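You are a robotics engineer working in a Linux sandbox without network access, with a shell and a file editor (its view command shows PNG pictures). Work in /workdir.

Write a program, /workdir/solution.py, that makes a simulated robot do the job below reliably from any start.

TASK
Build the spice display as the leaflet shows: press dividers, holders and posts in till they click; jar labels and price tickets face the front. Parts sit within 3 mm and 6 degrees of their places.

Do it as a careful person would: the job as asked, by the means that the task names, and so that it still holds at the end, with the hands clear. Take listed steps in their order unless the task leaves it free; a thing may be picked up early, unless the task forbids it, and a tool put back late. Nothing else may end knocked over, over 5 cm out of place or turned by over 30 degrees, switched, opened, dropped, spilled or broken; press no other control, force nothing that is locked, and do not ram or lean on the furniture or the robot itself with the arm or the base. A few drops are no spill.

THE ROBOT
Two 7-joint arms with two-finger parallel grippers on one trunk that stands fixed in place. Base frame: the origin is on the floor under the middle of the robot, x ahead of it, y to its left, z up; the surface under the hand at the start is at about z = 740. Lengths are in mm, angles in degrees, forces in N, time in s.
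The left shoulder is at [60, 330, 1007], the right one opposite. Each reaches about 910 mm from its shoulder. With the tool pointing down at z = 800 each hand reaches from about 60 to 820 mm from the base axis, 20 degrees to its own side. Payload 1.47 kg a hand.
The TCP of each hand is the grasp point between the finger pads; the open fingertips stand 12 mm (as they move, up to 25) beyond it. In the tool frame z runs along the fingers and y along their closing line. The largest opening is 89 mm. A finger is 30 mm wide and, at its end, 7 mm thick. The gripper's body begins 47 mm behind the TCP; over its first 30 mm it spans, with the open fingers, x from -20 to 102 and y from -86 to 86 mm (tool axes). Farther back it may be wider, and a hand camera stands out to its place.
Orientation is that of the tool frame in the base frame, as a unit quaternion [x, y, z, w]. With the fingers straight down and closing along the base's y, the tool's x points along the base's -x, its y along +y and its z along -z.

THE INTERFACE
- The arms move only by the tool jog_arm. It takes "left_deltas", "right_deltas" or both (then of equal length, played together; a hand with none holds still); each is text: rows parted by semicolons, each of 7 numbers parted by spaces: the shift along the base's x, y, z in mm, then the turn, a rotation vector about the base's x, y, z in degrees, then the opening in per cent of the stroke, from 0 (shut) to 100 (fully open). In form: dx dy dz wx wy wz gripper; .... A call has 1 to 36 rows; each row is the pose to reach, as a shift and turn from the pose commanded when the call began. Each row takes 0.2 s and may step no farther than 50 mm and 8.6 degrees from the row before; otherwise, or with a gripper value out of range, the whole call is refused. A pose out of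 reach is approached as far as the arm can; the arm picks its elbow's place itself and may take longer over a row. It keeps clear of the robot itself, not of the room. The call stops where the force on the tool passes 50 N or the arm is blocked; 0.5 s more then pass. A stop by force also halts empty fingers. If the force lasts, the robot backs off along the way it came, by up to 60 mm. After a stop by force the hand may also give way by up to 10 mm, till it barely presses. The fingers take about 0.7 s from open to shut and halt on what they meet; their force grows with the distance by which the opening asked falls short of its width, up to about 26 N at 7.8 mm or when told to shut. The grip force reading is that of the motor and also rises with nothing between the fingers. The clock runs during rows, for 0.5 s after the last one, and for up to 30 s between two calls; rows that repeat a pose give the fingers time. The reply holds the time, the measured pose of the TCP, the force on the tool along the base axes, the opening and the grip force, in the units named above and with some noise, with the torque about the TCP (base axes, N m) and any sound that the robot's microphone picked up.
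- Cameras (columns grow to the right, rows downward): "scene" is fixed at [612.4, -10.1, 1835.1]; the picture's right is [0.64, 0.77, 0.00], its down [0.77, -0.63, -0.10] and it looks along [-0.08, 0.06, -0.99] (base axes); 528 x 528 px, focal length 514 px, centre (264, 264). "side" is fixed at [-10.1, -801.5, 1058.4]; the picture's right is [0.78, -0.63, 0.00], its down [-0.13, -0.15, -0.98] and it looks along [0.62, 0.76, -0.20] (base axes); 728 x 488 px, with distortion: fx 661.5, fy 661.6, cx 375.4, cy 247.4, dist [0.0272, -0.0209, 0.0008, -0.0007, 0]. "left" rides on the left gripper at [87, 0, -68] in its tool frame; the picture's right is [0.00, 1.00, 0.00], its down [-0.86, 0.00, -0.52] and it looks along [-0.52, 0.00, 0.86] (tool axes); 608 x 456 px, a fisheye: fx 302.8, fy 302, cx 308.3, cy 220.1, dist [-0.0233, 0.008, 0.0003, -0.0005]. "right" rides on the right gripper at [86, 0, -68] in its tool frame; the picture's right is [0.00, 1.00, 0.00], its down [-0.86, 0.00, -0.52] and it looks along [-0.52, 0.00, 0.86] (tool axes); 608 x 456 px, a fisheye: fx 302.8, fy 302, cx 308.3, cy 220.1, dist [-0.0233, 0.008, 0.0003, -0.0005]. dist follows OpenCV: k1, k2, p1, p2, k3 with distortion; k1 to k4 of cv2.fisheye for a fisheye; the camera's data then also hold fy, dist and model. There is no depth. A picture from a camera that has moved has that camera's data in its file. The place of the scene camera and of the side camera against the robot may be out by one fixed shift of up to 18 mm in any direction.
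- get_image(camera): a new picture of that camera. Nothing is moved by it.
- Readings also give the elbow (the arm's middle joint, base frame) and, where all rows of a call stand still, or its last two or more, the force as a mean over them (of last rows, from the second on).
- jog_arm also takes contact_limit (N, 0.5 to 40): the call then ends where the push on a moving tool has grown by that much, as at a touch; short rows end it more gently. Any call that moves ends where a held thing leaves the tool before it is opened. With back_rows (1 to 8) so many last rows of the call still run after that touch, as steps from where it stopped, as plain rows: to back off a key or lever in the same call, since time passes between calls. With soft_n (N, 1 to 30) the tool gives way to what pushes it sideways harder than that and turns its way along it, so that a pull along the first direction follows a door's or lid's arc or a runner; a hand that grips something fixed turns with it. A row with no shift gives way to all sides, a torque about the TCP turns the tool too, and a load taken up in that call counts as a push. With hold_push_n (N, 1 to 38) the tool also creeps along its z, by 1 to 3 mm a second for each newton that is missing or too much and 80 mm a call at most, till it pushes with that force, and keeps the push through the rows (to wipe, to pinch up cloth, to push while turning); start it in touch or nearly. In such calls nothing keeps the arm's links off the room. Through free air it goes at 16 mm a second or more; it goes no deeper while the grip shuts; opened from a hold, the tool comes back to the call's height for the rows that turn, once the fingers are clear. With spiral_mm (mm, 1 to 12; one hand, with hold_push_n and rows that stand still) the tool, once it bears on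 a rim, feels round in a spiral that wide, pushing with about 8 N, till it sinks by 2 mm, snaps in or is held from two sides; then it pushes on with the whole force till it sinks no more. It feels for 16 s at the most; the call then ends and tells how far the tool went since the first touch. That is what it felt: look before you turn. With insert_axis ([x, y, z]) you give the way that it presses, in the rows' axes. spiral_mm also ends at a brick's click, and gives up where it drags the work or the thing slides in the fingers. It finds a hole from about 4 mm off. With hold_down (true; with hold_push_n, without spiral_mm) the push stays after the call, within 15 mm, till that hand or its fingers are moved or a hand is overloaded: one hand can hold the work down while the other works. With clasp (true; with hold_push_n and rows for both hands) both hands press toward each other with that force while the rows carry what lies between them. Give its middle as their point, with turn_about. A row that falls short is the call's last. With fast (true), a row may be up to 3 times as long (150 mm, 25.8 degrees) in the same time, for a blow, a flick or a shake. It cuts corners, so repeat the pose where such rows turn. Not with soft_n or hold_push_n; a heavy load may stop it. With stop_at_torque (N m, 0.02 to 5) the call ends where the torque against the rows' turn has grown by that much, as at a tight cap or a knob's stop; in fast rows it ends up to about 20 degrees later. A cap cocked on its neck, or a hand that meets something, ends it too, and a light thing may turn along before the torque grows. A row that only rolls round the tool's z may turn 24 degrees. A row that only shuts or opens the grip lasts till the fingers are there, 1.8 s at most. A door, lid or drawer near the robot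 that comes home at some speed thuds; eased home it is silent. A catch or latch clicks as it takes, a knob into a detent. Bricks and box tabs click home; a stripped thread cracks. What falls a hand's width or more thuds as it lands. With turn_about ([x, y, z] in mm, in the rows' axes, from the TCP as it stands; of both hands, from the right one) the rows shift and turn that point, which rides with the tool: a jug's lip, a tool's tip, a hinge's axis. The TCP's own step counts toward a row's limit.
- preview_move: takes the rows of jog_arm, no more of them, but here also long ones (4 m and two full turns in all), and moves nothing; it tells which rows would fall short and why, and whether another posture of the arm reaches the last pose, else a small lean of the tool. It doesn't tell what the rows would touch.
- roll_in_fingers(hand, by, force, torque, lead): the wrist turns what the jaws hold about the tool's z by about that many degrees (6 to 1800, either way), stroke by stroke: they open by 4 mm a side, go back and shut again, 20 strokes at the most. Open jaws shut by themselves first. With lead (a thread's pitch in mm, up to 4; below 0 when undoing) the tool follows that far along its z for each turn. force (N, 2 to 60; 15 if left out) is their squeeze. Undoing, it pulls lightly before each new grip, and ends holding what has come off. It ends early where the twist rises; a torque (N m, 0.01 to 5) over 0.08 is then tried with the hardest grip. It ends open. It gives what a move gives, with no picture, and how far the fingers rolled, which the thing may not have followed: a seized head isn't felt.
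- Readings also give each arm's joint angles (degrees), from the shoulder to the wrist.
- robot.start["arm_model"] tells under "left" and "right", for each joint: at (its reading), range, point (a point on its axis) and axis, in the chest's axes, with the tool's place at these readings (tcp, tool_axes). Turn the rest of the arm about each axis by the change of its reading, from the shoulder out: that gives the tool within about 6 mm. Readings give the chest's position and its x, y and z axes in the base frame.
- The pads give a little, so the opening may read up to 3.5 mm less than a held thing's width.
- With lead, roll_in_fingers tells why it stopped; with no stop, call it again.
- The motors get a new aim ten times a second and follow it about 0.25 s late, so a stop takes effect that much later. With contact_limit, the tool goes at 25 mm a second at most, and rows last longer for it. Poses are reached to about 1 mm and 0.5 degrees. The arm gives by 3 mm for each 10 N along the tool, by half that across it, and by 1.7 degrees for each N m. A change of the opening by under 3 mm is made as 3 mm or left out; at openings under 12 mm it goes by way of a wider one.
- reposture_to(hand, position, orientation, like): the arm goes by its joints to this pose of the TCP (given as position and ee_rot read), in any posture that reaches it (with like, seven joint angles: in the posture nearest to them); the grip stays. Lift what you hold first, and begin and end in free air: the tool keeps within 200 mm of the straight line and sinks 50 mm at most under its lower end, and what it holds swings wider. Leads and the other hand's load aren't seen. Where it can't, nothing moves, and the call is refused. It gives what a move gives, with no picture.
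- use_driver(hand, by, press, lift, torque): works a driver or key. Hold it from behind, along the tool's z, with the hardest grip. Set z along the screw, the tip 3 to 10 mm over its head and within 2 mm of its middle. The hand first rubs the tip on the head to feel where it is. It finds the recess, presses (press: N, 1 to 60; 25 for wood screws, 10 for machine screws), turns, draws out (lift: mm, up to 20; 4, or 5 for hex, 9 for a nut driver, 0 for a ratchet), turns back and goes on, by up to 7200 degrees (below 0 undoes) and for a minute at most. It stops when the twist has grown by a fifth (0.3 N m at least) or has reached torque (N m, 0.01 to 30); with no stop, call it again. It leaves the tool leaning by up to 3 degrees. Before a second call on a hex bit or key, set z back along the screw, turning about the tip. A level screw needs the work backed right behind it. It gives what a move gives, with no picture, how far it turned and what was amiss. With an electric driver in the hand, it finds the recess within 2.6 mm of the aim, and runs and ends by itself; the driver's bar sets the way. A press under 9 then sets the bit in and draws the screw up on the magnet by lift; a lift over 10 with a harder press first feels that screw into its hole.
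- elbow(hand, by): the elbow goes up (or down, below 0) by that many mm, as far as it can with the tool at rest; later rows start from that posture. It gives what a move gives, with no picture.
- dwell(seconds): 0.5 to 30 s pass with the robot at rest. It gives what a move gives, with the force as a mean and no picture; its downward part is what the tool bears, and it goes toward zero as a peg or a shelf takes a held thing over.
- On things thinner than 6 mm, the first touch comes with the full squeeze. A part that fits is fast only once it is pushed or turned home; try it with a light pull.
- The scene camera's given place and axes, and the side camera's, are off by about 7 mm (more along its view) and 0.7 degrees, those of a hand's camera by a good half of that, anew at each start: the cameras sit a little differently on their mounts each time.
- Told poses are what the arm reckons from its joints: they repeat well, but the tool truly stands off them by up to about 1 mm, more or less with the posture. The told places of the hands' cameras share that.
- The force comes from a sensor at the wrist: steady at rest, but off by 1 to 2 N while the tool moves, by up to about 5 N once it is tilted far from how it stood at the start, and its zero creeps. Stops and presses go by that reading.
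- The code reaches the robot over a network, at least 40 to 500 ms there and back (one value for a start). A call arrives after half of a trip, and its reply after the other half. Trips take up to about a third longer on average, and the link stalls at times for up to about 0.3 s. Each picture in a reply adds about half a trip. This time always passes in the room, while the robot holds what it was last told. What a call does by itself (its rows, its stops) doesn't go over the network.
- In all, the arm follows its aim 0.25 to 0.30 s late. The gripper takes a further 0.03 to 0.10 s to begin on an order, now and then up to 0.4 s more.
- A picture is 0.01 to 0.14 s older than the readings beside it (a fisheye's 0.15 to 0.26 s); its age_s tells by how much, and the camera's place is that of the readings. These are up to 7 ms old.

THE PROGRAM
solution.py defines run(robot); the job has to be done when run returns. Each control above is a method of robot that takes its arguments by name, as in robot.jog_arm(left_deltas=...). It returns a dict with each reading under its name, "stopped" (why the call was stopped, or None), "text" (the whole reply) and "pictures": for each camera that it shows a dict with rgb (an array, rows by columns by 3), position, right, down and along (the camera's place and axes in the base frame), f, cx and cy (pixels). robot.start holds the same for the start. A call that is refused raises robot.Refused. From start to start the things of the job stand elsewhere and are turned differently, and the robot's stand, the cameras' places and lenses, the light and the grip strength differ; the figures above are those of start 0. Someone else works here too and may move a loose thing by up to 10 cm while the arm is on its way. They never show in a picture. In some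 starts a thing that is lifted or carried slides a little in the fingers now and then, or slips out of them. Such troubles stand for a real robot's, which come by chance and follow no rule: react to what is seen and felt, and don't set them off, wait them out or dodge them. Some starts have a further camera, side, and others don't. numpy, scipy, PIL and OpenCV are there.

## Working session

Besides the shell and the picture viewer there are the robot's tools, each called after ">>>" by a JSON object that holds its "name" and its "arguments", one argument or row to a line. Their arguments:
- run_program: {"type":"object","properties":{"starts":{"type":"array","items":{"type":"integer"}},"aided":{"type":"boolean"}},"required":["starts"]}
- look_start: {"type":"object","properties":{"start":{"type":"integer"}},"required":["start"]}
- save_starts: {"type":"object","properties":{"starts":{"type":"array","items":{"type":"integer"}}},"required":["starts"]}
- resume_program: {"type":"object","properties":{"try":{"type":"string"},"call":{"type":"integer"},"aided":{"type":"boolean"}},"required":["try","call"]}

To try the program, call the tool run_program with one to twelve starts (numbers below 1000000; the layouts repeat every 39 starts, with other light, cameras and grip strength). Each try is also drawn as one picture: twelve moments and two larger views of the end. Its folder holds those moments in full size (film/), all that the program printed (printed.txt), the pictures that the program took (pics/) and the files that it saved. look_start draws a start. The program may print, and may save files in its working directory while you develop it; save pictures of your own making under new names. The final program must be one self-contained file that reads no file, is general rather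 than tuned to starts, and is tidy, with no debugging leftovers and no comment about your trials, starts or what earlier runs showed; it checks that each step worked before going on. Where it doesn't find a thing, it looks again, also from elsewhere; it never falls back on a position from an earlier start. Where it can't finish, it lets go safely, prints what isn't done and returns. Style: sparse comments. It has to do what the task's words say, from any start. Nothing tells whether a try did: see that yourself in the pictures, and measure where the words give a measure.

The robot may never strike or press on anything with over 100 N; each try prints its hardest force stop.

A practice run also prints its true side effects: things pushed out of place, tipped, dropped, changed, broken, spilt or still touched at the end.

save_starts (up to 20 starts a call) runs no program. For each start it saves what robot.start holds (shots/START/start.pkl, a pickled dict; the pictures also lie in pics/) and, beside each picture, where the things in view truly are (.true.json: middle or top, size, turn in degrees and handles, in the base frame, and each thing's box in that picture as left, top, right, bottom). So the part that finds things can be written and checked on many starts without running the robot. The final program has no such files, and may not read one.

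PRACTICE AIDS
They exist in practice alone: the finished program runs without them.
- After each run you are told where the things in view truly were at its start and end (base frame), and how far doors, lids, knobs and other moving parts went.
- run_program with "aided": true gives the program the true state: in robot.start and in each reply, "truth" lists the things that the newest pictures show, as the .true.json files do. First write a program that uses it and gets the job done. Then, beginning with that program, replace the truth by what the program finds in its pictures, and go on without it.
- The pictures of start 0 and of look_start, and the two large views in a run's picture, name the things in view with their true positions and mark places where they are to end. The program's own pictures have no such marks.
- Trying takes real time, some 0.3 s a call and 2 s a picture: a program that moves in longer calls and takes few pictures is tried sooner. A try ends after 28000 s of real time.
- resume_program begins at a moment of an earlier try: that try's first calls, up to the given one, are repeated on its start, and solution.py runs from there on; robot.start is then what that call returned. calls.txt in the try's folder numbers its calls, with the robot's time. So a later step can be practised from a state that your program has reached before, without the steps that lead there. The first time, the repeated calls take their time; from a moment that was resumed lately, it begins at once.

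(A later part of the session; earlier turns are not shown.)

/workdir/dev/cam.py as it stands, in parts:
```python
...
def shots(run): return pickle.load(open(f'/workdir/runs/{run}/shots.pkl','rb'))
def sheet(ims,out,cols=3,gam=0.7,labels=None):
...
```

```bash
cd /workdir && cat src/a_shapes.py && cat dev/cam.py dev/kin.py dev/rb.py dev/ba2.py dev/v.py
```

```text
"""Builds the spice display: dividers, posts, holders, tickets, back jars, front jars, sign.

Lengths are in mm. A pose is a 4x4 matrix. A part's frame has its origin in the middle of the face
it stands on, z up, and -x to the front of the finished display.
"""
import itertools

import cv2
import numpy as np
from scipy import ndimage
from scipy.optimize import least_squares
from scipy.spatial.transform import Rotation

X, Y, Z = np.eye(3)
RNG = np.random.default_rng(0)


class Trouble(Exception):
    """A step did not work; the part has to be looked for and tried again."""


# ---------------------------------------------------------------- geometry

def unit(v):
    v = np.asarray(v, float)
    return v / (np.linalg.norm(v, axis=-1, keepdims=True) + 1e-12)


def norm(v):
    return np.linalg.norm(v, axis=-1)


def turn(axis, degrees):
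    return Rotation.from_rotvec(np.radians(degrees) * np.asarray(axis, float)).as_matrix()


def rotvec(R):
    return Rotation.from_matrix(R[:3, :3]).as_rotvec(degrees=True)


def pose(p=(0, 0, 0), R=None):
    T = np.eye(4)
    T[:3, 3] = p
    if R is not None:
        T[:3, :3] = R
    return T


def flat(x, y, z, yaw=0.0):
    return pose((x, y, z), turn(Z, yaw))


def inv(T):
    return pose(-T[:3, :3].T @ T[:3, 3], T[:3, :3].T)


def moved(T, points):
    return np.asarray(points, float) @ T[:3, :3].T + T[:3, 3]


def shifted(T, d):
    return pose(T[:3, 3] + d, T[:3, :3])


def yaw_of(T):
    return np.degrees(np.arctan2(T[1, 0] - T[0, 1], T[0, 0] + T[1, 1]))


def angle(a, b):
    return np.degrees(np.arccos(np.clip(unit(a) @ unit(b), -1, 1)))


def wrap(degrees):
    return (degrees + 180) % 360 - 180


def heading(degrees):
    a = np.radians(degrees)
    return np.stack([np.cos(a), np.sin(a), np.zeros_like(a)], -1)


def tool_axes(yaw, pitch=0.0):
    """Fingers down, camera looking toward the heading yaw; pitch swings the fingers that way."""
    return turn(Z, yaw) @ turn(Y, 180 - pitch)


# ---------------------------------------------------------------- shapes

class Prism:
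    """A convex outline drawn out along one axis, with samples of its edges and faces."""

    def __init__(self, outline, lo, hi, axis=2, seen=True):
        a = np.asarray(outline, float)
        order = np.roll([0, 1, 2], axis + 1)
        lift = lambda q, h: np.c_[q, np.broadcast_to(h, len(q))][:, order]
        side = np.roll(a, -1, 0) - a
        out = lift(unit(side[:, ::-1] * [1, -1]), 0)
        up = np.eye(3)[axis]
        self.seen = seen
        self.corners = np.r_[lift(a, lo), lift(a, hi)]
        self.normals = np.r_[out, [up, -up]]
        self.offsets = (self.corners @ self.normals.T).max(0)
        self.lines = []
        n = len(a)
        for i in range(n):
            j = (i + 1) % n
            self.lines.append((self.corners[i], self.corners[j], out[i], -up))
            self.lines.append((self.corners[n + i], self.corners[n + j], out[i], up))
            self.lines.append((self.corners[i], self.corners[n + i], out[i], out[i - 1]))
        self.plan = a, lo, hi, lift, out, up

    def skin(self, step):
        """Points on the faces with their normals and areas."""
        a, lo, hi, lift, out, up = self.plan
        ticks = lambda p, q: p + (q - p) * (np.arange(m := max(1, round((q - p) / step))) + .5) / m
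        run = np.r_[0, np.cumsum(norm(np.roll(a, -1, 0) - a))]
        s, h = [g.ravel() for g in np.meshgrid(ticks(0, max(run[-1], 6 * step)), ticks(lo, hi))]
        s = s * run[-1] / max(run[-1], 6 * step)
        ring = np.stack([np.interp(s, run, np.r_[a[:, k], a[0, k]]) for k in (0, 1)], 1)
        parts = [(lift(ring, h), out[np.searchsorted(run, s) - 1], run[-1] * (hi - lo))]
        grid = np.stack(np.meshgrid(*map(ticks, a.min(0), a.max(0))), -1).reshape(-1, 2)
        grid = grid[(lift(grid, lo) @ out.T <= self.offsets[:-2]).all(1)]
        area = cv2.contourArea(a.astype(np.float32))
        parts += [(lift(grid, h), np.tile(n, (len(grid), 1)), area) for h, n in ((hi, up), (lo, -up))]
        return np.concatenate([np.c_[p, n, np.full(len(p), w / len(p))] for p, n, w in parts])


def box(x, y, z, seen=True):
    x, y, z = [(-v, v) if np.isscalar(v) else sorted(v) for v in (x, y, z)]
    return Prism([(x[0], y[0]), (x[1], y[0]), (x[1], y[1]), (x[0], y[1])], *z, seen=seen)


def rod(radius, lo, hi, x=0, y=0, seen=True):
    n = 32 if radius > 12 else 16
    return Prism(heading(np.arange(n) * 360 / n)[:, :2] * radius * 1.004 + (x, y), lo, hi, seen=seen)


class Shape:
    """A union of prisms."""

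    def __init__(self, prisms, step=4.0, marks=()):
        self.normals = np.concatenate([p.normals for p in prisms])
        self.offsets = np.concatenate([p.offsets for p in prisms])
        self.first = np.cumsum([0] + [len(p.offsets) for p in prisms[:-1]])
        self.corners = np.concatenate([p.corners for p in prisms])
        self.lo, self.hi = self.corners.min(0), self.corners.max(0)
        self.centre, self.radius = (self.lo + self.hi) / 2, norm(self.hi - self.lo) / 2
        edges, rims = [], []
        for lines, seen in [(p.lines, p.seen) for p in prisms] + [(marks, True)]:
            for a, b, n1, n2 in lines:
                length = norm(b - a)
                m = max(1, round(length / step))
                points = a + (b - a) * ((np.arange(m) + .5) / m)[:, None]
                rims.append(points)
                if seen:
                    edges.append(np.c_[points, np.tile(np.r_[(b - a) / length, n1, n2, length / m], (m, 1))])
        edges = np.concatenate(edges)
        self.edges = edges[self.distance(edges[:, :3]) > -.2]
        skin = np.concatenate([p.skin(step) for p in prisms])
        self.skin = skin[self.distance(skin[:, :3] + .3 * skin[:, 3:6]) > 0]
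        points = np.concatenate([self.corners] + rims + [self.skin[:, :3]])
        self.points = points[np.unique(np.round(points / (.8 * step)), axis=0, return_index=True)[1]]

    def distance(self, points):
        """Negative inside; outside, never more than the true distance."""
        return np.maximum.reduceat(points @ self.normals.T - self.offsets, self.first, axis=1).min(1)

    def hides(self, eye, points, grow=0.0, short=1.0):
        """Whether the line from the eye to a little short of each point passes through the shape."""
        d = points - eye
        slope = d @ self.normals.T
        slope[abs(slope) < 1e-9] = 1e-9
        t = (self.offsets + grow - self.normals @ eye) / slope
        enter = np.maximum.reduceat(np.where(slope < 0, t, 0), self.first, axis=1)
        leave = np.minimum.reduceat(np.where(slope > 0, t, (1 - short / norm(d))[:, None]), self.first, axis=1)
        return (np.maximum(enter, 0) < leave).any(1)


def circle_marks(holes):
    return [(a, b, Z, Z) for x, y, r in holes
            for ring in [heading(np.arange(13) * 30) * r * 1.02 + (x, y, 0)] for a, b in zip(ring, ring[1:])]


def divider_outline():
    arc = heading(np.linspace(0, 90, 5))[:, :2] * 10
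    return np.r_[[(0, -50)], arc[::-1] * (1, -1) + (30, -40), arc + (30, 40), [(0, 50)]]


# The kit, and its places as the leaflet's plan shows them.
TABLE_TO_MAT, TABLE_TO_BASE = 12, 18
LANES = {'red': 58, 'yellow': 0, 'green': -58}
DIVIDER_PLACES = [(-8, y, 0) for y in (87, 29, -29, -87)]
POST_PLACES = [(68, y, 0) for y in (80, -80)]
HOLDER_X, JAR_ROWS, SIGN_PLACE, TICKET_Z = -70, (21, -31), (68, 0, 115), 4
HOLES = np.array([(HOLDER_X, y + d, 3.7) for y in LANES.values() for d in (-16, 16)]
                 + [(x + d, y, 3.7) for x, y, _ in DIVIDER_PLACES for d in (-34, 34)]
                 + [(x, y, 4.7) for x, y, _ in POST_PLACES])
MAT_DIVIDERS = [(-80, y, 0) for y in (78, 26, -26, -78)]
MAT_POSTS = [(117, y, 10) for y in (60, -60)]
MAT_HOLDERS = [(15, y, 0) for y in (82, 0, -82)]
MAT_TICKETS = [(-100, y, 0) for y in (80, 0, -80)]

SHAPES = {
    'base': Shape([box(85, 110, (-16, 0)), box((48, 54), 100, (0, 24))], 6, circle_marks(HOLES)),
    'parts mat': Shape([box(145, 120, (-12, 0))] + [rod(10.5, 0, 34, x, y) for x, y, _ in MAT_POSTS], 8),
    'jar mat': Shape([box(145, 120, (-12, 0))] + [box((x - 1.5, x + 1.5), 105, (0, 14)) for x in (-104, -96)], 8),
    'divider': Shape([Prism(divider_outline(), -2.5, 2.5, axis=1), box(50, 4.5, (0, 2))]
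                     + [rod(3.3, -8, 0, x, 0) for x in (-34, 34)]),
    'post': Shape([rod(6.5, 0, 115), rod(3.7, 115, 133), rod(4.3, -10, 0)]),
    'holder': Shape([box(5, 24, (4, 20)), box(6, 24, (0, 4)), box(6, (24, 26), (0, 20)), box(6, (-26, -24), (0, 20))]
                    + [rod(3.3, -8, 0, 0, y) for y in (-16, 16)], 3),
    'ticket': Shape([box(1, 22, (0, 36))], 3),
    'jar': Shape([rod(22.5, 0, 66), rod(23, 66, 84)], 5),
    'sign': Shape([box(6, 74, (0, 55)), rod(9, 0, 55, 0, 80), rod(9, 0, 55, 0, -80)], 5),
}


class Thing:
    """A part or fixture, and where it is believed to be (None while that is unknown)."""

    def __init__(self, kind, where=None, colour=None, shape=None):
        self.kind, self.pose, self.colour = kind, where, colour
        self.shape = shape or SHAPES[kind]
        self.placed = False

    def __str__(self):
        return f'{self.colour} {self.kind}' if self.colour else self.kind

    @property
    def centre(self):
        return moved(self.pose, self.shape.centre)

    def distance(self, points, within=40.0):
        """The least distance of the points from the thing, if it is under within."""
        q = moved(inv(self.pose), points)
        q = q[((q > self.shape.lo - within) & (q < self.shape.hi + within)).all(1)]
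        return min(self.shape.distance(q).min(), within) if len(q) else within


def fingertip(gap):
    """How far the fingertips stand beyond the TCP at this opening."""
    return np.interp(gap, [0, 13, 30, 49, 70, 89], [25, 25, 24, 22, 18, 12])


GRIPPERS = {}


def gripper(gap):
    gap = int(round(gap))
    if gap not in GRIPPERS:
        tip, h = fingertip(gap), gap / 2
        knee = np.interp(gap, [0, 49, 89], [-34, -44, -60])
        prisms = [box(28, 52, (-90, -46)), box(37, 52, (-160, -90)), box((76, 113), 14, (-101, -65)),
                  Prism([(-127, 37), (-115, 37), (-88, 85), (-98, 88)], -5, 5, axis=1),
                  box((-60, -33), 22, (-122, -82))]
        for s in (-1, 1):
            link = np.array([(h + 2, tip - 42), (h + 2, -46), (h + 44, knee - 22), (h + 52, knee - 8),
                             (h + 48, knee), (h + 14, tip - 42)]) * (s, 1)
            hull = cv2.convexHull(link.astype(np.float32))[:, 0]
            prisms += [box(16, (s * h, s * (h + 7)), (tip - 11, tip)),
                       box(16, (s * h, s * (h + 13)), (tip - 42, tip - 11)), Prism(hull, -15, 15, axis=0)]
        GRIPPERS[gap] = Shape(prisms, 5)
    return GRIPPERS[gap]
import numpy as np, pickle, cv2
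from scipy.spatial.transform import Rotation as Rot
class Cam:
    def __init__(s,pic,corr=None):
        s.rgb=pic['rgb']; s.p=np.array(pic['position'],float)
        R=np.array([pic['right'],pic['down'],pic['along']],float).T
        u,_,vt=np.linalg.svd(R); s.R=u@vt
        if corr is not None:
            s.p=s.p+s.R@corr[:3]; s.R=s.R@Rot.from_rotvec(corr[3:6]).as_matrix()
        s.f=np.array([pic['f'],pic.get('fy',pic['f'])]); s.c=np.array([pic['cx'],pic['cy']]); s.k=np.array(pic.get('dist',[0]*5),float); s.model=pic.get('model')
    def proj(s,P):
        q=(np.asarray(P,float)-s.p)@s.R
        if s.model=='fisheye':
            r=np.hypot(q[...,0],q[...,1])+1e-9; t=np.arctan2(r,q[...,2]); t2=t*t
            k=s.k; td=t*(1+t2*(k[0]+t2*(k[1]+t2*(k[2]+t2*k[3]))))
            xy=q[...,:2]*(td/r)[...,None]
        else:
            xy=q[...,:2]/q[...,2:]
            if s.model=='radial':
                k=s.k; x,y=xy[...,0],xy[...,1]; r2=x*x+y*y; g=1+r2*(k[0]+r2*(k[1]+r2*k[4]))
                xy=np.stack([x*g+2*k[2]*x*y+k[3]*(r2+2*x*x),y*g+k[2]*(r2+2*y*y)+2*k[3]*x*y],-1)
        return xy*s.f+s.c
    def ray(s,uv):
        xy=(np.asarray(uv,float)-s.c)/s.f
        if s.model=='fisheye':
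            td=np.hypot(xy[...,0],xy[...,1])+1e-9; t=td.copy(); k=s.k
            for _ in range(6): t2=t*t; t=td/(1+t2*(k[0]+t2*(k[1]+t2*(k[2]+t2*k[3]))))
            d=np.concatenate([xy*(np.sin(t)/td)[...,None],np.cos(t)[...,None]],-1)
        else:
            d=np.concatenate([xy,np.ones_like(xy[...,:1])],-1); d/=np.linalg.norm(d,axis=-1,keepdims=True)
        return d@s.R.T
    def onz(s,uv,z):
        d=s.ray(uv); return s.p+d*((z-s.p[2])/d[...,2])[...,None]
    def plane(s,o,a,b,w,h,res):
        # image of the plane o + a*u + b*v, centred at o
        u=(np.arange(int(w/res))+.5)*res-w/2; v=(np.arange(int(h/res))+.5)*res-h/2
        P=np.asarray(o,float)+u[None,:,None]*np.asarray(a,float)+v[:,None,None]*np.asarray(b,float)
        m=s.proj(P).astype(np.float32)
        return cv2.remap(s.rgb,m[...,0],m[...,1],cv2.INTER_CUBIC)
def shots(run): return pickle.load(open(f'/workdir/runs/{run}/shots.pkl','rb'))
def sheet(ims,out,cols=3,gam=0.7,labels=None):
    from PIL import Image
    H=max(i.shape[0] for i in ims); W=max(i.shape[1] for i in ims)
    ims=[cv2.copyMakeBorder((255*(i/255.)**gam).astype(np.uint8),0,H-i.shape[0],0,W-i.shape[1],0) for i in ims]
    for k,i in enumerate(ims): cv2.putText(i,str(labels[k] if labels else k),(3,14),0,0.45,(255,255,0),1)
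    cols=min(cols,len(ims))
    while len(ims)%cols: ims.append(np.zeros_like(ims[0]))
    Image.fromarray(np.vstack([np.hstack(ims[i:i+cols]) for i in range(0,len(ims),cols)])).save('/workdir/view/'+out+'.png')
import numpy as np
from scipy.spatial.transform import Rotation as Rot
def skew(a): return np.array([[0,-a[2],a[1]],[a[2],0,-a[0]],[-a[1],a[0],0.]])
class Arm:
    def __init__(s,start,h):
        m=start['arm_model'][h]; o=np.array(start['chest position']); A=np.array(start['chest axes']).T
        s.q0=np.radians(m['at']); s.lim=np.radians(m['range']); s.P=np.array(m['point'])@A.T+o
        s.A=np.array(m['axis'])@A.T; s.A/=np.linalg.norm(s.A,axis=1)[:,None]; s.tcp=A@m['tcp']+o; s.R0=Rot.from_matrix(A@np.array(m['tool_axes']).T).as_matrix()
        s.K=np.array([skew(a) for a in s.A]); s.K2=s.K@s.K
    def fk(s,q):
        d=q-s.q0; E=np.eye(3)+np.sin(d)[:,None,None]*s.K+(1-np.cos(d))[:,None,None]*s.K2
        R=np.eye(3); t=np.zeros(3); P=np.empty((7,3)); A=np.empty((7,3))
        for i in range(7):
            P[i]=R@s.P[i]+t; A[i]=R@s.A[i]; R=R@E[i]; t=P[i]-R@s.P[i]
        return R@s.tcp+t,R@s.R0,P,A
    def ik(s,p,R,q,n=30,pref=None,gain=0.):
        q=q.copy()
        for _ in range(n):
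            x,X,P,A=s.fk(q); e=np.r_[(p-x)/300,Rot.from_matrix(R@X.T).as_rotvec()]
            J=np.r_[np.cross(A,x-P).T/300,A.T]; Ji=J.T@np.linalg.inv(J@J.T+1e-4*np.eye(6)); dq=Ji@e
            if pref is not None: dq+=gain*(np.eye(7)-Ji@J)@(pref-q)
            q=q+dq*min(1,.4/(abs(dq).max()+1e-9))
            if abs(dq).max()<1e-4: break
        return q,np.linalg.norm(e)
import numpy as np, os, sys, pickle
from scipy.spatial.transform import Rotation as Rot
DOWN=np.array([[-1,0,0],[0,1,0],[0,0,-1.]])
def RZ(a): return Rot.from_euler('z',a,degrees=True).as_matrix()
def RY(a): return Rot.from_euler('y',a,degrees=True).as_matrix()
def RX(a): return Rot.from_euler('x',a,degrees=True).as_matrix()
def T(yaw=0,pitch=0,roll=0): return RZ(yaw)@RY(-pitch)@RX(roll)@DOWN
def log(*a):
    with open('log.txt','a') as f: print(*a,file=f)
KNOWN=('left_','right_','chest','t:','left joints','right joints')
class B:
    def __init__(s,robot):
        s.r=robot; s.last=robot.start; s.g={'left':100,'right':100}; s.shots=[]; s.cmd={h:s.pose(h) for h in s.g}
    def pose(s,h): return np.array(s.last[h+'_position']),Rot.from_quat(s.last[h+'_ee_rot']).as_matrix()
    def go(s,h,p=None,R=None,g=None,step=40,hold=2,d=None,**k):
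        p0,R0=s.cmd[h]
        if p is None: p=p0+(0 if d is None else np.array(d))
        if R is None: R=R0
        d=np.array(p)-p0; w=Rot.from_matrix(R@R0.T).as_rotvec(degrees=True)
        if g is not None: s.g[h]=g
        n=int(max(1,np.ceil(np.linalg.norm(d)/step),np.ceil(np.linalg.norm(w)/8)))
        rows=[list(d*i/n)+list(w*i/n)+[s.g[h]] for i in list(range(1,n+1))+[n]*hold]
        L=s.last=s.r.jog_arm(**{h+'_deltas':';'.join(' '.join('%.3f'%v for v in r) for r in rows)},**k)
        s.cmd[h]=(np.array(p,float),R) if not(L['stopped'] or 'hold_push_n' in k) else s.pose(h)
        log(h[0],np.round(p,1),'e',np.round(L[h+'_position']-np.array(p),1),L['t'],'F',L.get(h+'_mean force',L[h+'_contact_force']),'M',L[h+'_ft_torque'],'g',L[h+'_finger_gap'],L[h+'_finger_force'],k or '',L['stopped'] or '',[l for l in L['text'].split('\n') if not l.startswith(KNOWN)] or '')
        return L
    def snap(s,c,tag=''):
        r=s.r.get_image(camera=c); s.shots.append(dict(cam=c,tag=tag,pic=r['pictures'][c],truth=r.get('truth'),last={k:v for k,v in s.last.items() if k!='pictures'}))
        pickle.dump(s.shots,open('shots.pkl','wb')); log('snap',len(s.shots)-1,c,tag); return r
def turn(b,h,p,yaws,**k):
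    for y in yaws: r=b.go(h,p,T(y),hold=0,**k)
    return r
import sys; sys.path.insert(0,'dev')
from cam import *
from scipy.optimize import least_squares
from scipy import ndimage as ni
H=np.array([(-70,y) for y in (-74,-42,-16,16,42,74)]+[(x,y) for x in (-42,26) for y in (-87,-29,29,87)]+[(68,-80),(68,80)],float)
def blobs(rgb):
    g=rgb.astype(np.float32).mean(2)
    bg=cv2.morphologyEx(cv2.GaussianBlur(g,(0,0),1),cv2.MORPH_CLOSE,cv2.getStructuringElement(cv2.MORPH_ELLIPSE,(25,25)))
    r=cv2.GaussianBlur(g,(0,0),.7)/np.maximum(bg,1)
    l,n=ni.label((r<0.65)&(bg>90)); out=[]
    for i,sl in enumerate(ni.find_objects(l)):
        m=l[sl]==i+1
        if 8<m.sum()<400 and m.mean()>.55:
            y,x=np.nonzero(m); out.append((x.mean()+sl[1].start,y.mean()+sl[0].start,m.sum()))
    return np.array(out)
def calib(S,b0):
    B=[blobs(s['pic']['rgb']) for s in S]
    def holes(b): c,s=np.cos(b[3]),np.sin(b[3]); return np.c_[H@np.array([[c,s],[-s,c]])+b[:2],np.full(16,b[2])]
    x=np.r_[np.zeros(6),b0]
    for it in range(4):
        obs=[]
        for s,b in zip(S,B):
            uv=Cam(s['pic'],x[:6]).proj(holes(x[6:])); o=[]
            for j,u in enumerate(uv):
                d=np.linalg.norm(b[:,:2]-u,axis=1)
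                if d.min()<[14,6,3,1.5][it]: o.append((j,*b[d.argmin()]))
            obs.append(np.array(o).reshape(-1,4))
        res=lambda x:np.concatenate([(Cam(s['pic'],x[:6]).proj(holes(x[6:])[o[:,0].astype(int)])-o[:,1:3]).ravel() for s,o in zip(S,obs)])
        r=least_squares(res,x,loss='soft_l1'); x=r.x
    print([len(o) for o in obs],np.std(r.fun).round(3),x[:3].round(2),np.degrees(x[3:6]).round(2),x[6:9].round(2),np.degrees(x[9]).round(2))
    return x
if __name__=='__main__':
    x=calib(shots('004_start0')[:13],[568,13,758,0]); np.save('dev/corr0.npy',x[:6])
    x=calib(shots('005_start0')[:9],[568,13,758,0]); np.save('dev/corr0L.npy',x[:6])
    S=shots('005_start0')
    sheet([S[i]['pic']['rgb'][::-1,::-1] for i in (11,13,15,19,23,29)],'a',3)
# usage: v.py out scale [flip] files... (file may be path:x0,y0,x1,y1)
import sys, numpy as np, cv2
from PIL import Image
out=sys.argv[1]; sc=float(sys.argv[2]); a=sys.argv[3:]; flip=False; cols=2; gam=1
while a and a[0].startswith('-'):
    if a[0]=='-f': flip=True
    if a[0].startswith('-c'): cols=int(a[0][2:])
    if a[0].startswith('-g'): gam=float(a[0][2:])
    a=a[1:]
ims=[]
for f in a:
    box=None
    if ':' in f: f,b=f.split(':'); box=[int(v) for v in b.split(',')]
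    im=np.array(Image.open(f).convert('RGB'))
    if box: im=im[box[1]:box[3],box[0]:box[2]]
    if flip: im=im[::-1,::-1]
    im=(255*(im/255.)**gam).astype(np.uint8)
    im=cv2.resize(im,None,fx=sc,fy=sc,interpolation=cv2.INTER_CUBIC if sc>1 else cv2.INTER_AREA)
    cv2.putText(im,f.split('/')[-1][:-4],(3,14),0,0.45,(255,255,0),1)
    ims.append(im)
H=max(i.shape[0] for i in ims); W=max(i.shape[1] for i in ims)
ims=[cv2.copyMakeBorder(i,0,H-i.shape[0],0,W-i.shape[1],0) for i in ims]
cols=min(cols,len(ims))
while len(ims)%cols: ims.append(np.zeros_like(ims[0]))
Image.fromarray(np.vstack([np.hstack(ims[i:i+cols]) for i in range(0,len(ims),cols)])).save('/workdir/view/'+out+'.png')
```

View /workdir/start0/pics/000_scene.png

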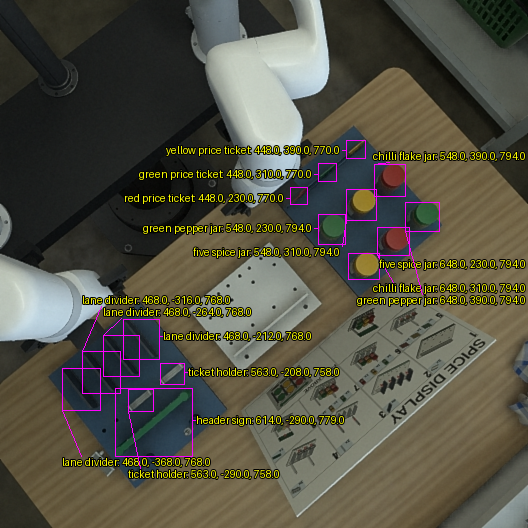

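View /workdir/start0/pics/000_side.png

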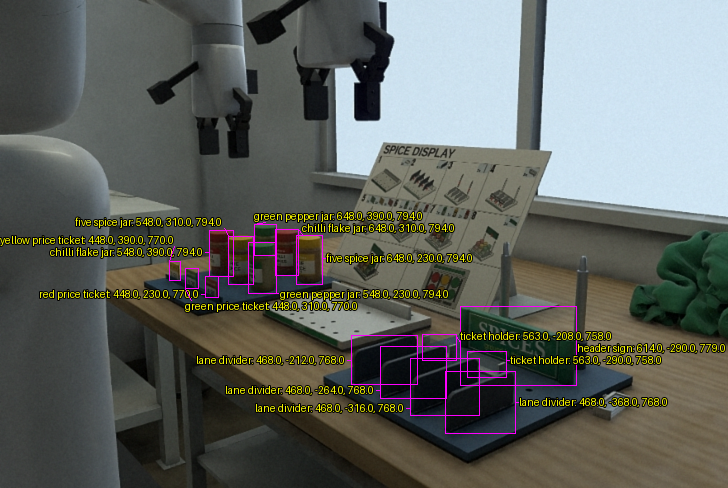

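```bash
cd /workdir && cat dev/leaf.py dev/m1.py dev/lst.py && python3 -c "
import sys; sys.path.insert(0,'dev')
from cam import *
for r in ['004_start0','005_start0','006_start0','007_start0']:
    S=shots(r)
    print(r,len(S))
    for i,s in enumerate(S):
        h=s['cam']
        if h in('left','right'):
            L=s['last']; R=Rot.from_quat(L[h+'_ee_rot']).as_matrix()
            print('  ',i,h,s['tag'],L[h+'_position'],np.round(R[:,2],2),np.round(R[:,0],2),L[h+'_finger_gap'])
        else: print('  ',i,h)
"
```

```text
import sys; sys.path.insert(0,'dev')
from cam import *
from m1 import grid
from scipy.optimize import least_squares
from scipy import ndimage as ni
S=shots('005_start0'); c=Cam(S[11]['pic'])
# corners in flipped picture: TL,TR,BR,BL
uv=np.array([(219,187),(397,176),(404,304),(235,329)],float); uv=np.array([607,455])-uv
d=c.ray(uv)@c.R; n=d[:,:2]/d[:,2:]
def rect(n,res=.25,w=250,h=200):
    Hm=cv2.getPerspectiveTransform(np.float32([(-110,-85),(110,-85),(110,85),(-110,85)]),np.float32(n))
    u=(np.arange(int(w/res))+.5)*res-w/2; v=(np.arange(int(h/res))+.5)*res-h/2
    U,V=np.meshgrid(u,v); q=np.stack([U,V,np.ones_like(U)],-1)@Hm.T
    m=c.proj(c.p+q@c.R.T).astype(np.float32); return cv2.remap(c.rgb,m[...,0],m[...,1],cv2.INTER_CUBIC),Hm
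for it in range(3):
    im,Hm=rect(n); g=cv2.GaussianBlur(im.astype(np.float32).mean(2),(0,0),2); lines=[]
    for ax,pos in [(0,-85),(1,110),(0,85),(1,-110)]:
        pts=[]
        for t in np.linspace(-.9,.9,25):
            s=np.linspace(-3,3,61)+pos
            u,v=(np.full(61,t*110),s) if ax==0 else (s,np.full(61,t*85))
            p=ni.map_coordinates(g,[(v+100)/.25-.5,(u+125)/.25-.5],order=1); k=p.argmin(); pts.append((u[k],v[k]))
        pts=np.array(pts); m=pts.mean(0); nn=np.linalg.svd(pts-m)[2][1]; lines.append(np.r_[nn,-nn@m])
    cs=np.array([np.cross(lines[i-1],lines[i]) for i in range(4)])@Hm.T; n=cs[:,:2]/cs[:,2:]
im,Hm=rect(n)
f=im.astype(np.float32); sat=(f.max(2)-f.min(2))/f.max(2); l,k=ni.label(ni.binary_opening(cv2.GaussianBlur(sat,(0,0),2)>.3,iterations=6))
for i in range(1,k+1):
    y,x=np.nonzero(l==i)
    if len(x)>2000: print('x %.1f y %.1f w %.1f h %.1f'%(-((y.mean()+.5)*.25-100),-((x.mean()+.5)*.25-125),np.ptp(x)*.25,np.ptp(y)*.25))
sheet([grid(im,250,200,.25)],'a')
import sys; sys.path.insert(0,'dev')
from cam import *
corr=np.load('dev/corr0.npy'); S=shots('004_start0')
C=[Cam(s['pic'],corr) for s in S]
def grid(im,w,h,res,step=10):
    im=im.copy()
    for u in np.arange(-(w//2//step)*step,w/2,step):
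        x=int(round((u+w/2)/res-.5)); im[:6,x]=255; im[-6:,x]=255; im[::8,x]=(255,255,0)
        if u%(2*step)==0: cv2.putText(im,'%d'%u,(x-10,im.shape[0]-10),0,.35,(255,255,255),1)
    for v in np.arange(-(h//2//step)*step,h/2,step):
        y=int(round((v+h/2)/res-.5)); im[y,:6]=255; im[y,::8]=(255,255,0)
        if v%(2*step)==0: cv2.putText(im,'%d'%-v,(8,y+4),0,.35,(255,255,255),1)
    return im
def pl(c,o,a,b,w,h,res,step=10): return grid(c.plane(o,a,b,w,h,res),w,h,res,step)
if __name__=='__main__':
    sheet([pl(C[7],[560.3,12.9,757.6],[0,-1,0],[-1,0,0],230,210,.3),pl(C[5],[560.3,12.9,757.6],[0,-1,0],[-1,0,0],230,210,.3)],'a',2)
import pickle, json
for s in range(39):
    d=pickle.load(open(f'shots/{s}/start.pkl','rb'))
    T={}
    for c in d['pictures']:
        for t in json.load(open(f'shots/{s}/pics/000_{c}.true.json'))['things']:
            T[(t['name'],tuple(t['centre']))]=t
    g=lambda n:[t for k,t in sorted(T.items()) if t['name']==n]
    f=lambda t:'(%d,%d,%d y%d t%d)'%(*t['centre'],t['yaw'],t['tilt'])
    print(s,'sign',*map(f,g('header sign')),'hold',*map(f,g('ticket holder')),'div',f(g('lane divider')[0]),'gt',f(g('green price ticket')[0]), 'jy',[int(t['yaw']) for n in ('chilli flake jar','five spice jar','green pepper jar') for t in g(n)], [t['name'] for t in T.values() if t['tilt'] and t['name']!='ticket holder'])
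004_start0 24
   0 right base [559.6, 10.0, 879.6] [ 0.  0. -1.] [-1.  0.  0.] 88.8
   1 right base [580.1, -30.7, 840.2] [ 0.  0. -1.] [-1.  0.  0.] 88.8
   2 right base [560.2, 50.5, 830.6] [-0.18 -0.   -0.98] [-0.98  0.    0.18] 88.8
   3 right base [519.7, 9.9, 949.8] [-0.34  0.   -0.94] [-0.94  0.    0.34] 88.8
   4 right base [559.8, 10.3, 899.9] [ 0. -0. -1.] [-0.71  0.71 -0.  ] 88.8
   5 right base [560.0, 9.6, 860.0] [ 0.  0. -1.] [-0.01  1.    0.  ] 88.8
   6 right base [560.4, 10.4, 899.2] [ 0.  0. -1.] [0.71 0.7  0.  ] 88.8
   7 right base [550.2, 9.5, 850.9] [-0.  0. -1.] [ 1.  0. -0.] 88.8
   8 right base [520.1, 10.1, 899.9] [ 0.42  0.01 -0.91] [ 0.91 -0.    0.42] 88.8
   9 right base [559.7, 9.5, 949.9] [ 0.01 -0.   -1.  ] [ 0.  1. -0.] 88.8
   10 right base [560.2, 10.8, 949.3] [-0. -0. -1.] [-1.  0.  0.] 88.8
   11 right base [560.3, -0.3, 860.4] [-0.  0. -1.] [-0.76 -0.65  0.  ] 88.8
   12 right base [499.5, 10.4, 830.0] [ 0.42  0.   -0.91] [-0.91  0.   -0.42] 88.8
   13 right parts [480.4, -290.7, 950.1] [-0.34  0.   -0.94] [-0.94  0.    0.34] 88.8
   14 right parts [480.0, -289.8, 849.4] [-0.  0. -1.] [-1. -0.  0.] 88.8
   15 right parts [565.2, -250.2, 829.9] [ 0.18 -0.   -0.98] [-0.98  0.   -0.18] 88.8
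   16 right parts [565.2, -329.8, 830.5] [-0.09  0.   -1.  ] [-1.   -0.    0.09] 88.8
   17 right parts [589.6, -419.6, 800.0] [ 0. -0. -1.] [-1. -0.  0.] 88.8
   18 right parts [589.5, -420.2, 949.5] [-0. -0. -1.] [-1. -0.  0.] 88.8
   19 right parts [590.3, -419.7, 950.4] [-0.   -0.01 -1.  ] [ 0.    1.   -0.01] 88.8
   20 right parts [469.6, -329.9, 849.6] [ 0.   -0.34 -0.94] [-0.    0.94 -0.34] 88.8
   21 right parts [470.4, -329.9, 950.5] [-0.   -0.01 -1.  ] [ 0.    1.   -0.01] 88.8
   22 right parts [560.6, -290.4, 959.5] [ 0.  0. -1.] [1. 0. 0.] 88.8
   23 right parts [559.9, -290.2, 950.0] [ 0.43  0.   -0.9 ] [0.9  0.   0.43] 88.8
005_start0 31
   0 left base [560.0, 10.1, 880.2] [ 0.  0. -1.] [-1.  0.  0.] 88.8
   1 left base [559.0, 9.6, 930.0] [-0. -0. -1.] [-0.41  0.91 -0.  ] 88.8
   2 left base [559.8, 10.2, 931.2] [-0. -0. -1.] [-0.41  0.91 -0.  ] 88.8
   3 left base [559.7, 10.2, 931.1] [-0. -0. -1.] [-0.41  0.91 -0.  ] 88.8
   4 left base [559.8, 10.2, 931.1] [-0. -0. -1.] [-0.41  0.91 -0.  ] 88.8
   5 left base [559.8, 10.2, 931.1] [-0. -0. -1.] [-0.41  0.91 -0.  ] 88.8
   6 left base [559.8, 10.2, 931.1] [-0. -0. -1.] [-0.41  0.91 -0.  ] 88.8
   7 left base [559.8, 10.2, 931.1] [-0. -0. -1.] [-0.41  0.91 -0.  ] 88.8
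   8 left base [539.7, 10.0, 949.4] [ 0.    0.01 -1.  ] [-1.  0. -0.] 88.8
   9 left leaf [660.3, -0.2, 900.2] [ 0.33 -0.06 -0.94] [-0.93  0.16 -0.33] 88.8
   10 left leaf [709.9, -10.3, 879.8] [ 0.34 -0.06 -0.94] [-0.92  0.16 -0.35] 88.8
   11 left leaf [724.7, -29.5, 850.0] [ 0.42 -0.07 -0.91] [-0.89  0.16 -0.43] 88.8
   12 left leaf [700.5, -10.3, 900.3] [ 0.33 -0.07 -0.94] [-0.93  0.16 -0.34] 88.8
   13 left jars [439.4, 310.3, 829.9] [ 0.42 -0.   -0.91] [-0.91  0.   -0.42] 88.8
   14 left jars [440.5, 239.9, 830.3] [ 0.42  0.01 -0.91] [-0.91 -0.   -0.42] 88.8
   15 left jars [530.1, 309.9, 900.0] [ 0.34 -0.01 -0.94] [-0.94 -0.   -0.34] 88.8
   16 left jars [449.6, 309.9, 949.9] [ 0.  0. -1.] [-1.  0.  0.] 88.8
   17 left jars [449.1, 309.4, 950.4] [ 0. -0. -1.] [-0.48  0.88 -0.  ] 88.8
   18 left jars [448.3, 308.8, 949.1] [ 0.  0. -1.] [-0.48  0.88  0.  ] 88.8
   19 left grip [445.1, 297.8, 955.7] [ 0.01 -0.06 -1.  ] [-0.46  0.89 -0.05] 88.8
   20 right own [420.3, -120.4, 920.1] [ 0.  0. -1.] [-1.  0. -0.] 88.8
   21 left grip [445.1, 297.8, 955.7] [ 0.01 -0.06 -1.  ] [-0.46  0.89 -0.05] 88.8
   22 right own [420.0, -119.9, 920.1] [-0.  0. -1.] [-1. -0.  0.] 0.0
   23 left grip [445.1, 297.8, 955.7] [ 0.01 -0.06 -1.  ] [-0.46  0.89 -0.05] 88.8
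   24 right own [419.7, -119.3, 919.9] [-0.  0. -1.] [-0.  1.  0.] 0.0
   25 left grip [445.1, 297.8, 955.7] [ 0.01 -0.06 -1.  ] [-0.46  0.89 -0.05] 88.8
   26 right own [420.5, -120.2, 919.8] [-0.  0. -1.] [-0.  1.  0.] 12.7
   27 left grip [445.1, 297.8, 955.7] [ 0.01 -0.06 -1.  ] [-0.46  0.89 -0.05] 88.8
   28 right own [419.6, -120.1, 920.0] [-0.   -0.01 -1.  ] [-0.    1.   -0.01] 48.7
   29 left grip [445.1, 297.8, 955.7] [ 0.01 -0.06 -1.  ] [-0.46  0.89 -0.05] 88.8
   30 right own [419.5, -120.2, 920.0] [ 0. -0. -1.] [ 0.01  1.   -0.  ] 88.8
006_start0 17
   0 left base [539.9, 10.2, 899.8] [ 0.34 -0.   -0.94] [-0.94 -0.   -0.34] 88.8
   1 left base [550.9, 10.1, 860.0] [-0.01  0.   -1.  ] [-0. -1.  0.] 88.8
   2 left base [549.8, 10.4, 860.4] [-0.  0. -1.] [1. 0. 0.] 88.8
   3 left base [549.3, 9.7, 949.8] [ 0.34 -0.   -0.94] [ 0.94 -0.    0.34] 88.8
   4 left base [550.3, 10.0, 900.3] [ 0. -0. -1.] [ 0.  1. -0.] 88.8
   5 left grip [450.0, 59.6, 1029.8] [-0.   -0.86 -0.51] [ 0.    0.51 -0.86] 88.8
   6 right own [449.2, -120.3, 915.3] [-0.   -0.01 -1.  ] [ 1.  0. -0.] 88.8
   7 left grip [450.0, 59.6, 1029.9] [-0.   -0.86 -0.51] [ 0.    0.51 -0.86] 88.8
   8 right own [450.1, -119.8, 914.6] [ 0. -0. -1.] [1. 0. 0.] 0.0
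   9 left grip [450.0, 59.5, 1029.8] [-0.   -0.86 -0.51] [ 0.    0.51 -0.86] 88.8
   10 right own [450.5, -120.4, 914.9] [-0. -0. -1.] [-0.  1. -0.] 0.0
   11 left grip [450.0, 59.5, 1029.9] [-0.   -0.86 -0.51] [ 0.    0.51 -0.86] 88.8
   12 right own [449.6, -119.5, 915.2] [-0. -0. -1.] [-0.  1. -0.] 12.7
   13 left grip [450.0, 59.6, 1029.9] [-0.   -0.86 -0.51] [ 0.    0.51 -0.86] 88.8
   14 right own [450.4, -120.2, 915.1] [ 0.  0. -1.] [-0.  1.  0.] 48.7
   15 left grip [450.0, 59.5, 1029.9] [-0.   -0.86 -0.51] [ 0.    0.51 -0.86] 88.8
   16 right own [449.4, -119.6, 915.2] [-0. -0. -1.] [-0.  1. -0.] 88.8
007_start0 21
   0 right gripped [467.8, -212.8, 797.0] [ 0. -0. -1.] [ 1. -0.  0.] 4.8
   1 left obs [560.2, 149.8, 859.9] [ 0.   -0.5  -0.87] [-0.    0.87 -0.5 ] 88.8
   2 right own [559.3, -77.3, 814.9] [ 0. -0. -1.] [ 1. -0.  0.] 4.8
   3 left in [559.8, 149.9, 860.2] [ 0.   -0.5  -0.87] [-0.    0.87 -0.5 ] 88.8
   4 left after [560.2, 149.9, 860.0] [ 0.   -0.5  -0.87] [-0.    0.87 -0.5 ] 88.8
   5 left obs [560.2, 149.9, 860.0] [ 0.   -0.5  -0.87] [-0.    0.87 -0.5 ] 88.8
   6 right own [559.9, -18.3, 814.5] [ 0. -0. -1.] [ 1. -0.  0.] 4.8
   7 left in [559.9, 149.9, 860.2] [ 0.   -0.5  -0.87] [-0.    0.87 -0.5 ] 88.8
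   8 left after [560.2, 150.0, 860.0] [ 0.   -0.5  -0.87] [-0.    0.87 -0.5 ] 88.8
   9 left obs [560.2, 229.7, 859.4] [ 0.   -0.5  -0.87] [-0.    0.87 -0.5 ] 88.8
   10 right own [562.2, 38.7, 814.7] [ 0. -0. -1.] [ 1. -0.  0.] 4.8
   11 left in [559.8, 229.6, 859.8] [ 0.   -0.5  -0.87] [-0.    0.87 -0.5 ] 88.8
   12 left after [560.3, 229.7, 859.4] [ 0.   -0.5  -0.87] [-0.    0.87 -0.5 ] 88.8
   13 right post [665.0, -230.5, 950.1] [ 0.  0. -1.] [1. 0. 0.] 30.7
   14 left post [560.2, 229.7, 859.4] [ 0.   -0.5  -0.87] [-0.    0.87 -0.5 ] 88.8
   15 right own [636.0, -70.0, 936.5] [ 0.  0. -1.] [1. 0. 0.] 12.7
   16 left after [560.3, 229.6, 859.4] [ 0.   -0.5  -0.87] [-0.    0.87 -0.5 ] 88.8
   17 right holder [562.5, -208.8, 869.7] [ 0. -0. -1.] [ 0.  1. -0.] 26.9
   18 left holder [469.7, 99.5, 850.4] [ 0.32 -0.39 -0.87] [-0.55  0.67 -0.5 ] 88.8
   19 right own [497.4, -48.5, 804.9] [ 0. -0. -1.] [ 0.  1. -0.] 8.9
   20 left after [470.0, 99.7, 850.4] [ 0.32 -0.38 -0.87] [-0.55  0.67 -0.5 ] 88.8
```

```bash
cd /workdir && python3 -c "
import sys; sys.path.insert(0,'dev')
from cam import *
S=shots('004_start0'); sheet([S[i]['pic']['rgb'][::-1,::-1] for i in (0,7,13,14,15,16,17,22,23)],'a',3)
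S=shots('005_start0'); sheet([S[i]['pic']['rgb'][::-1,::-1] for i in (9,11,13,14,15,16)],'b',3)
S=shots('007_start0'); sheet([S[i]['pic']['rgb'][::-1,::-1] for i in (0,1,2,9,10,14,15,18,19)],'c',3)
"
```

```text
(no output)
```

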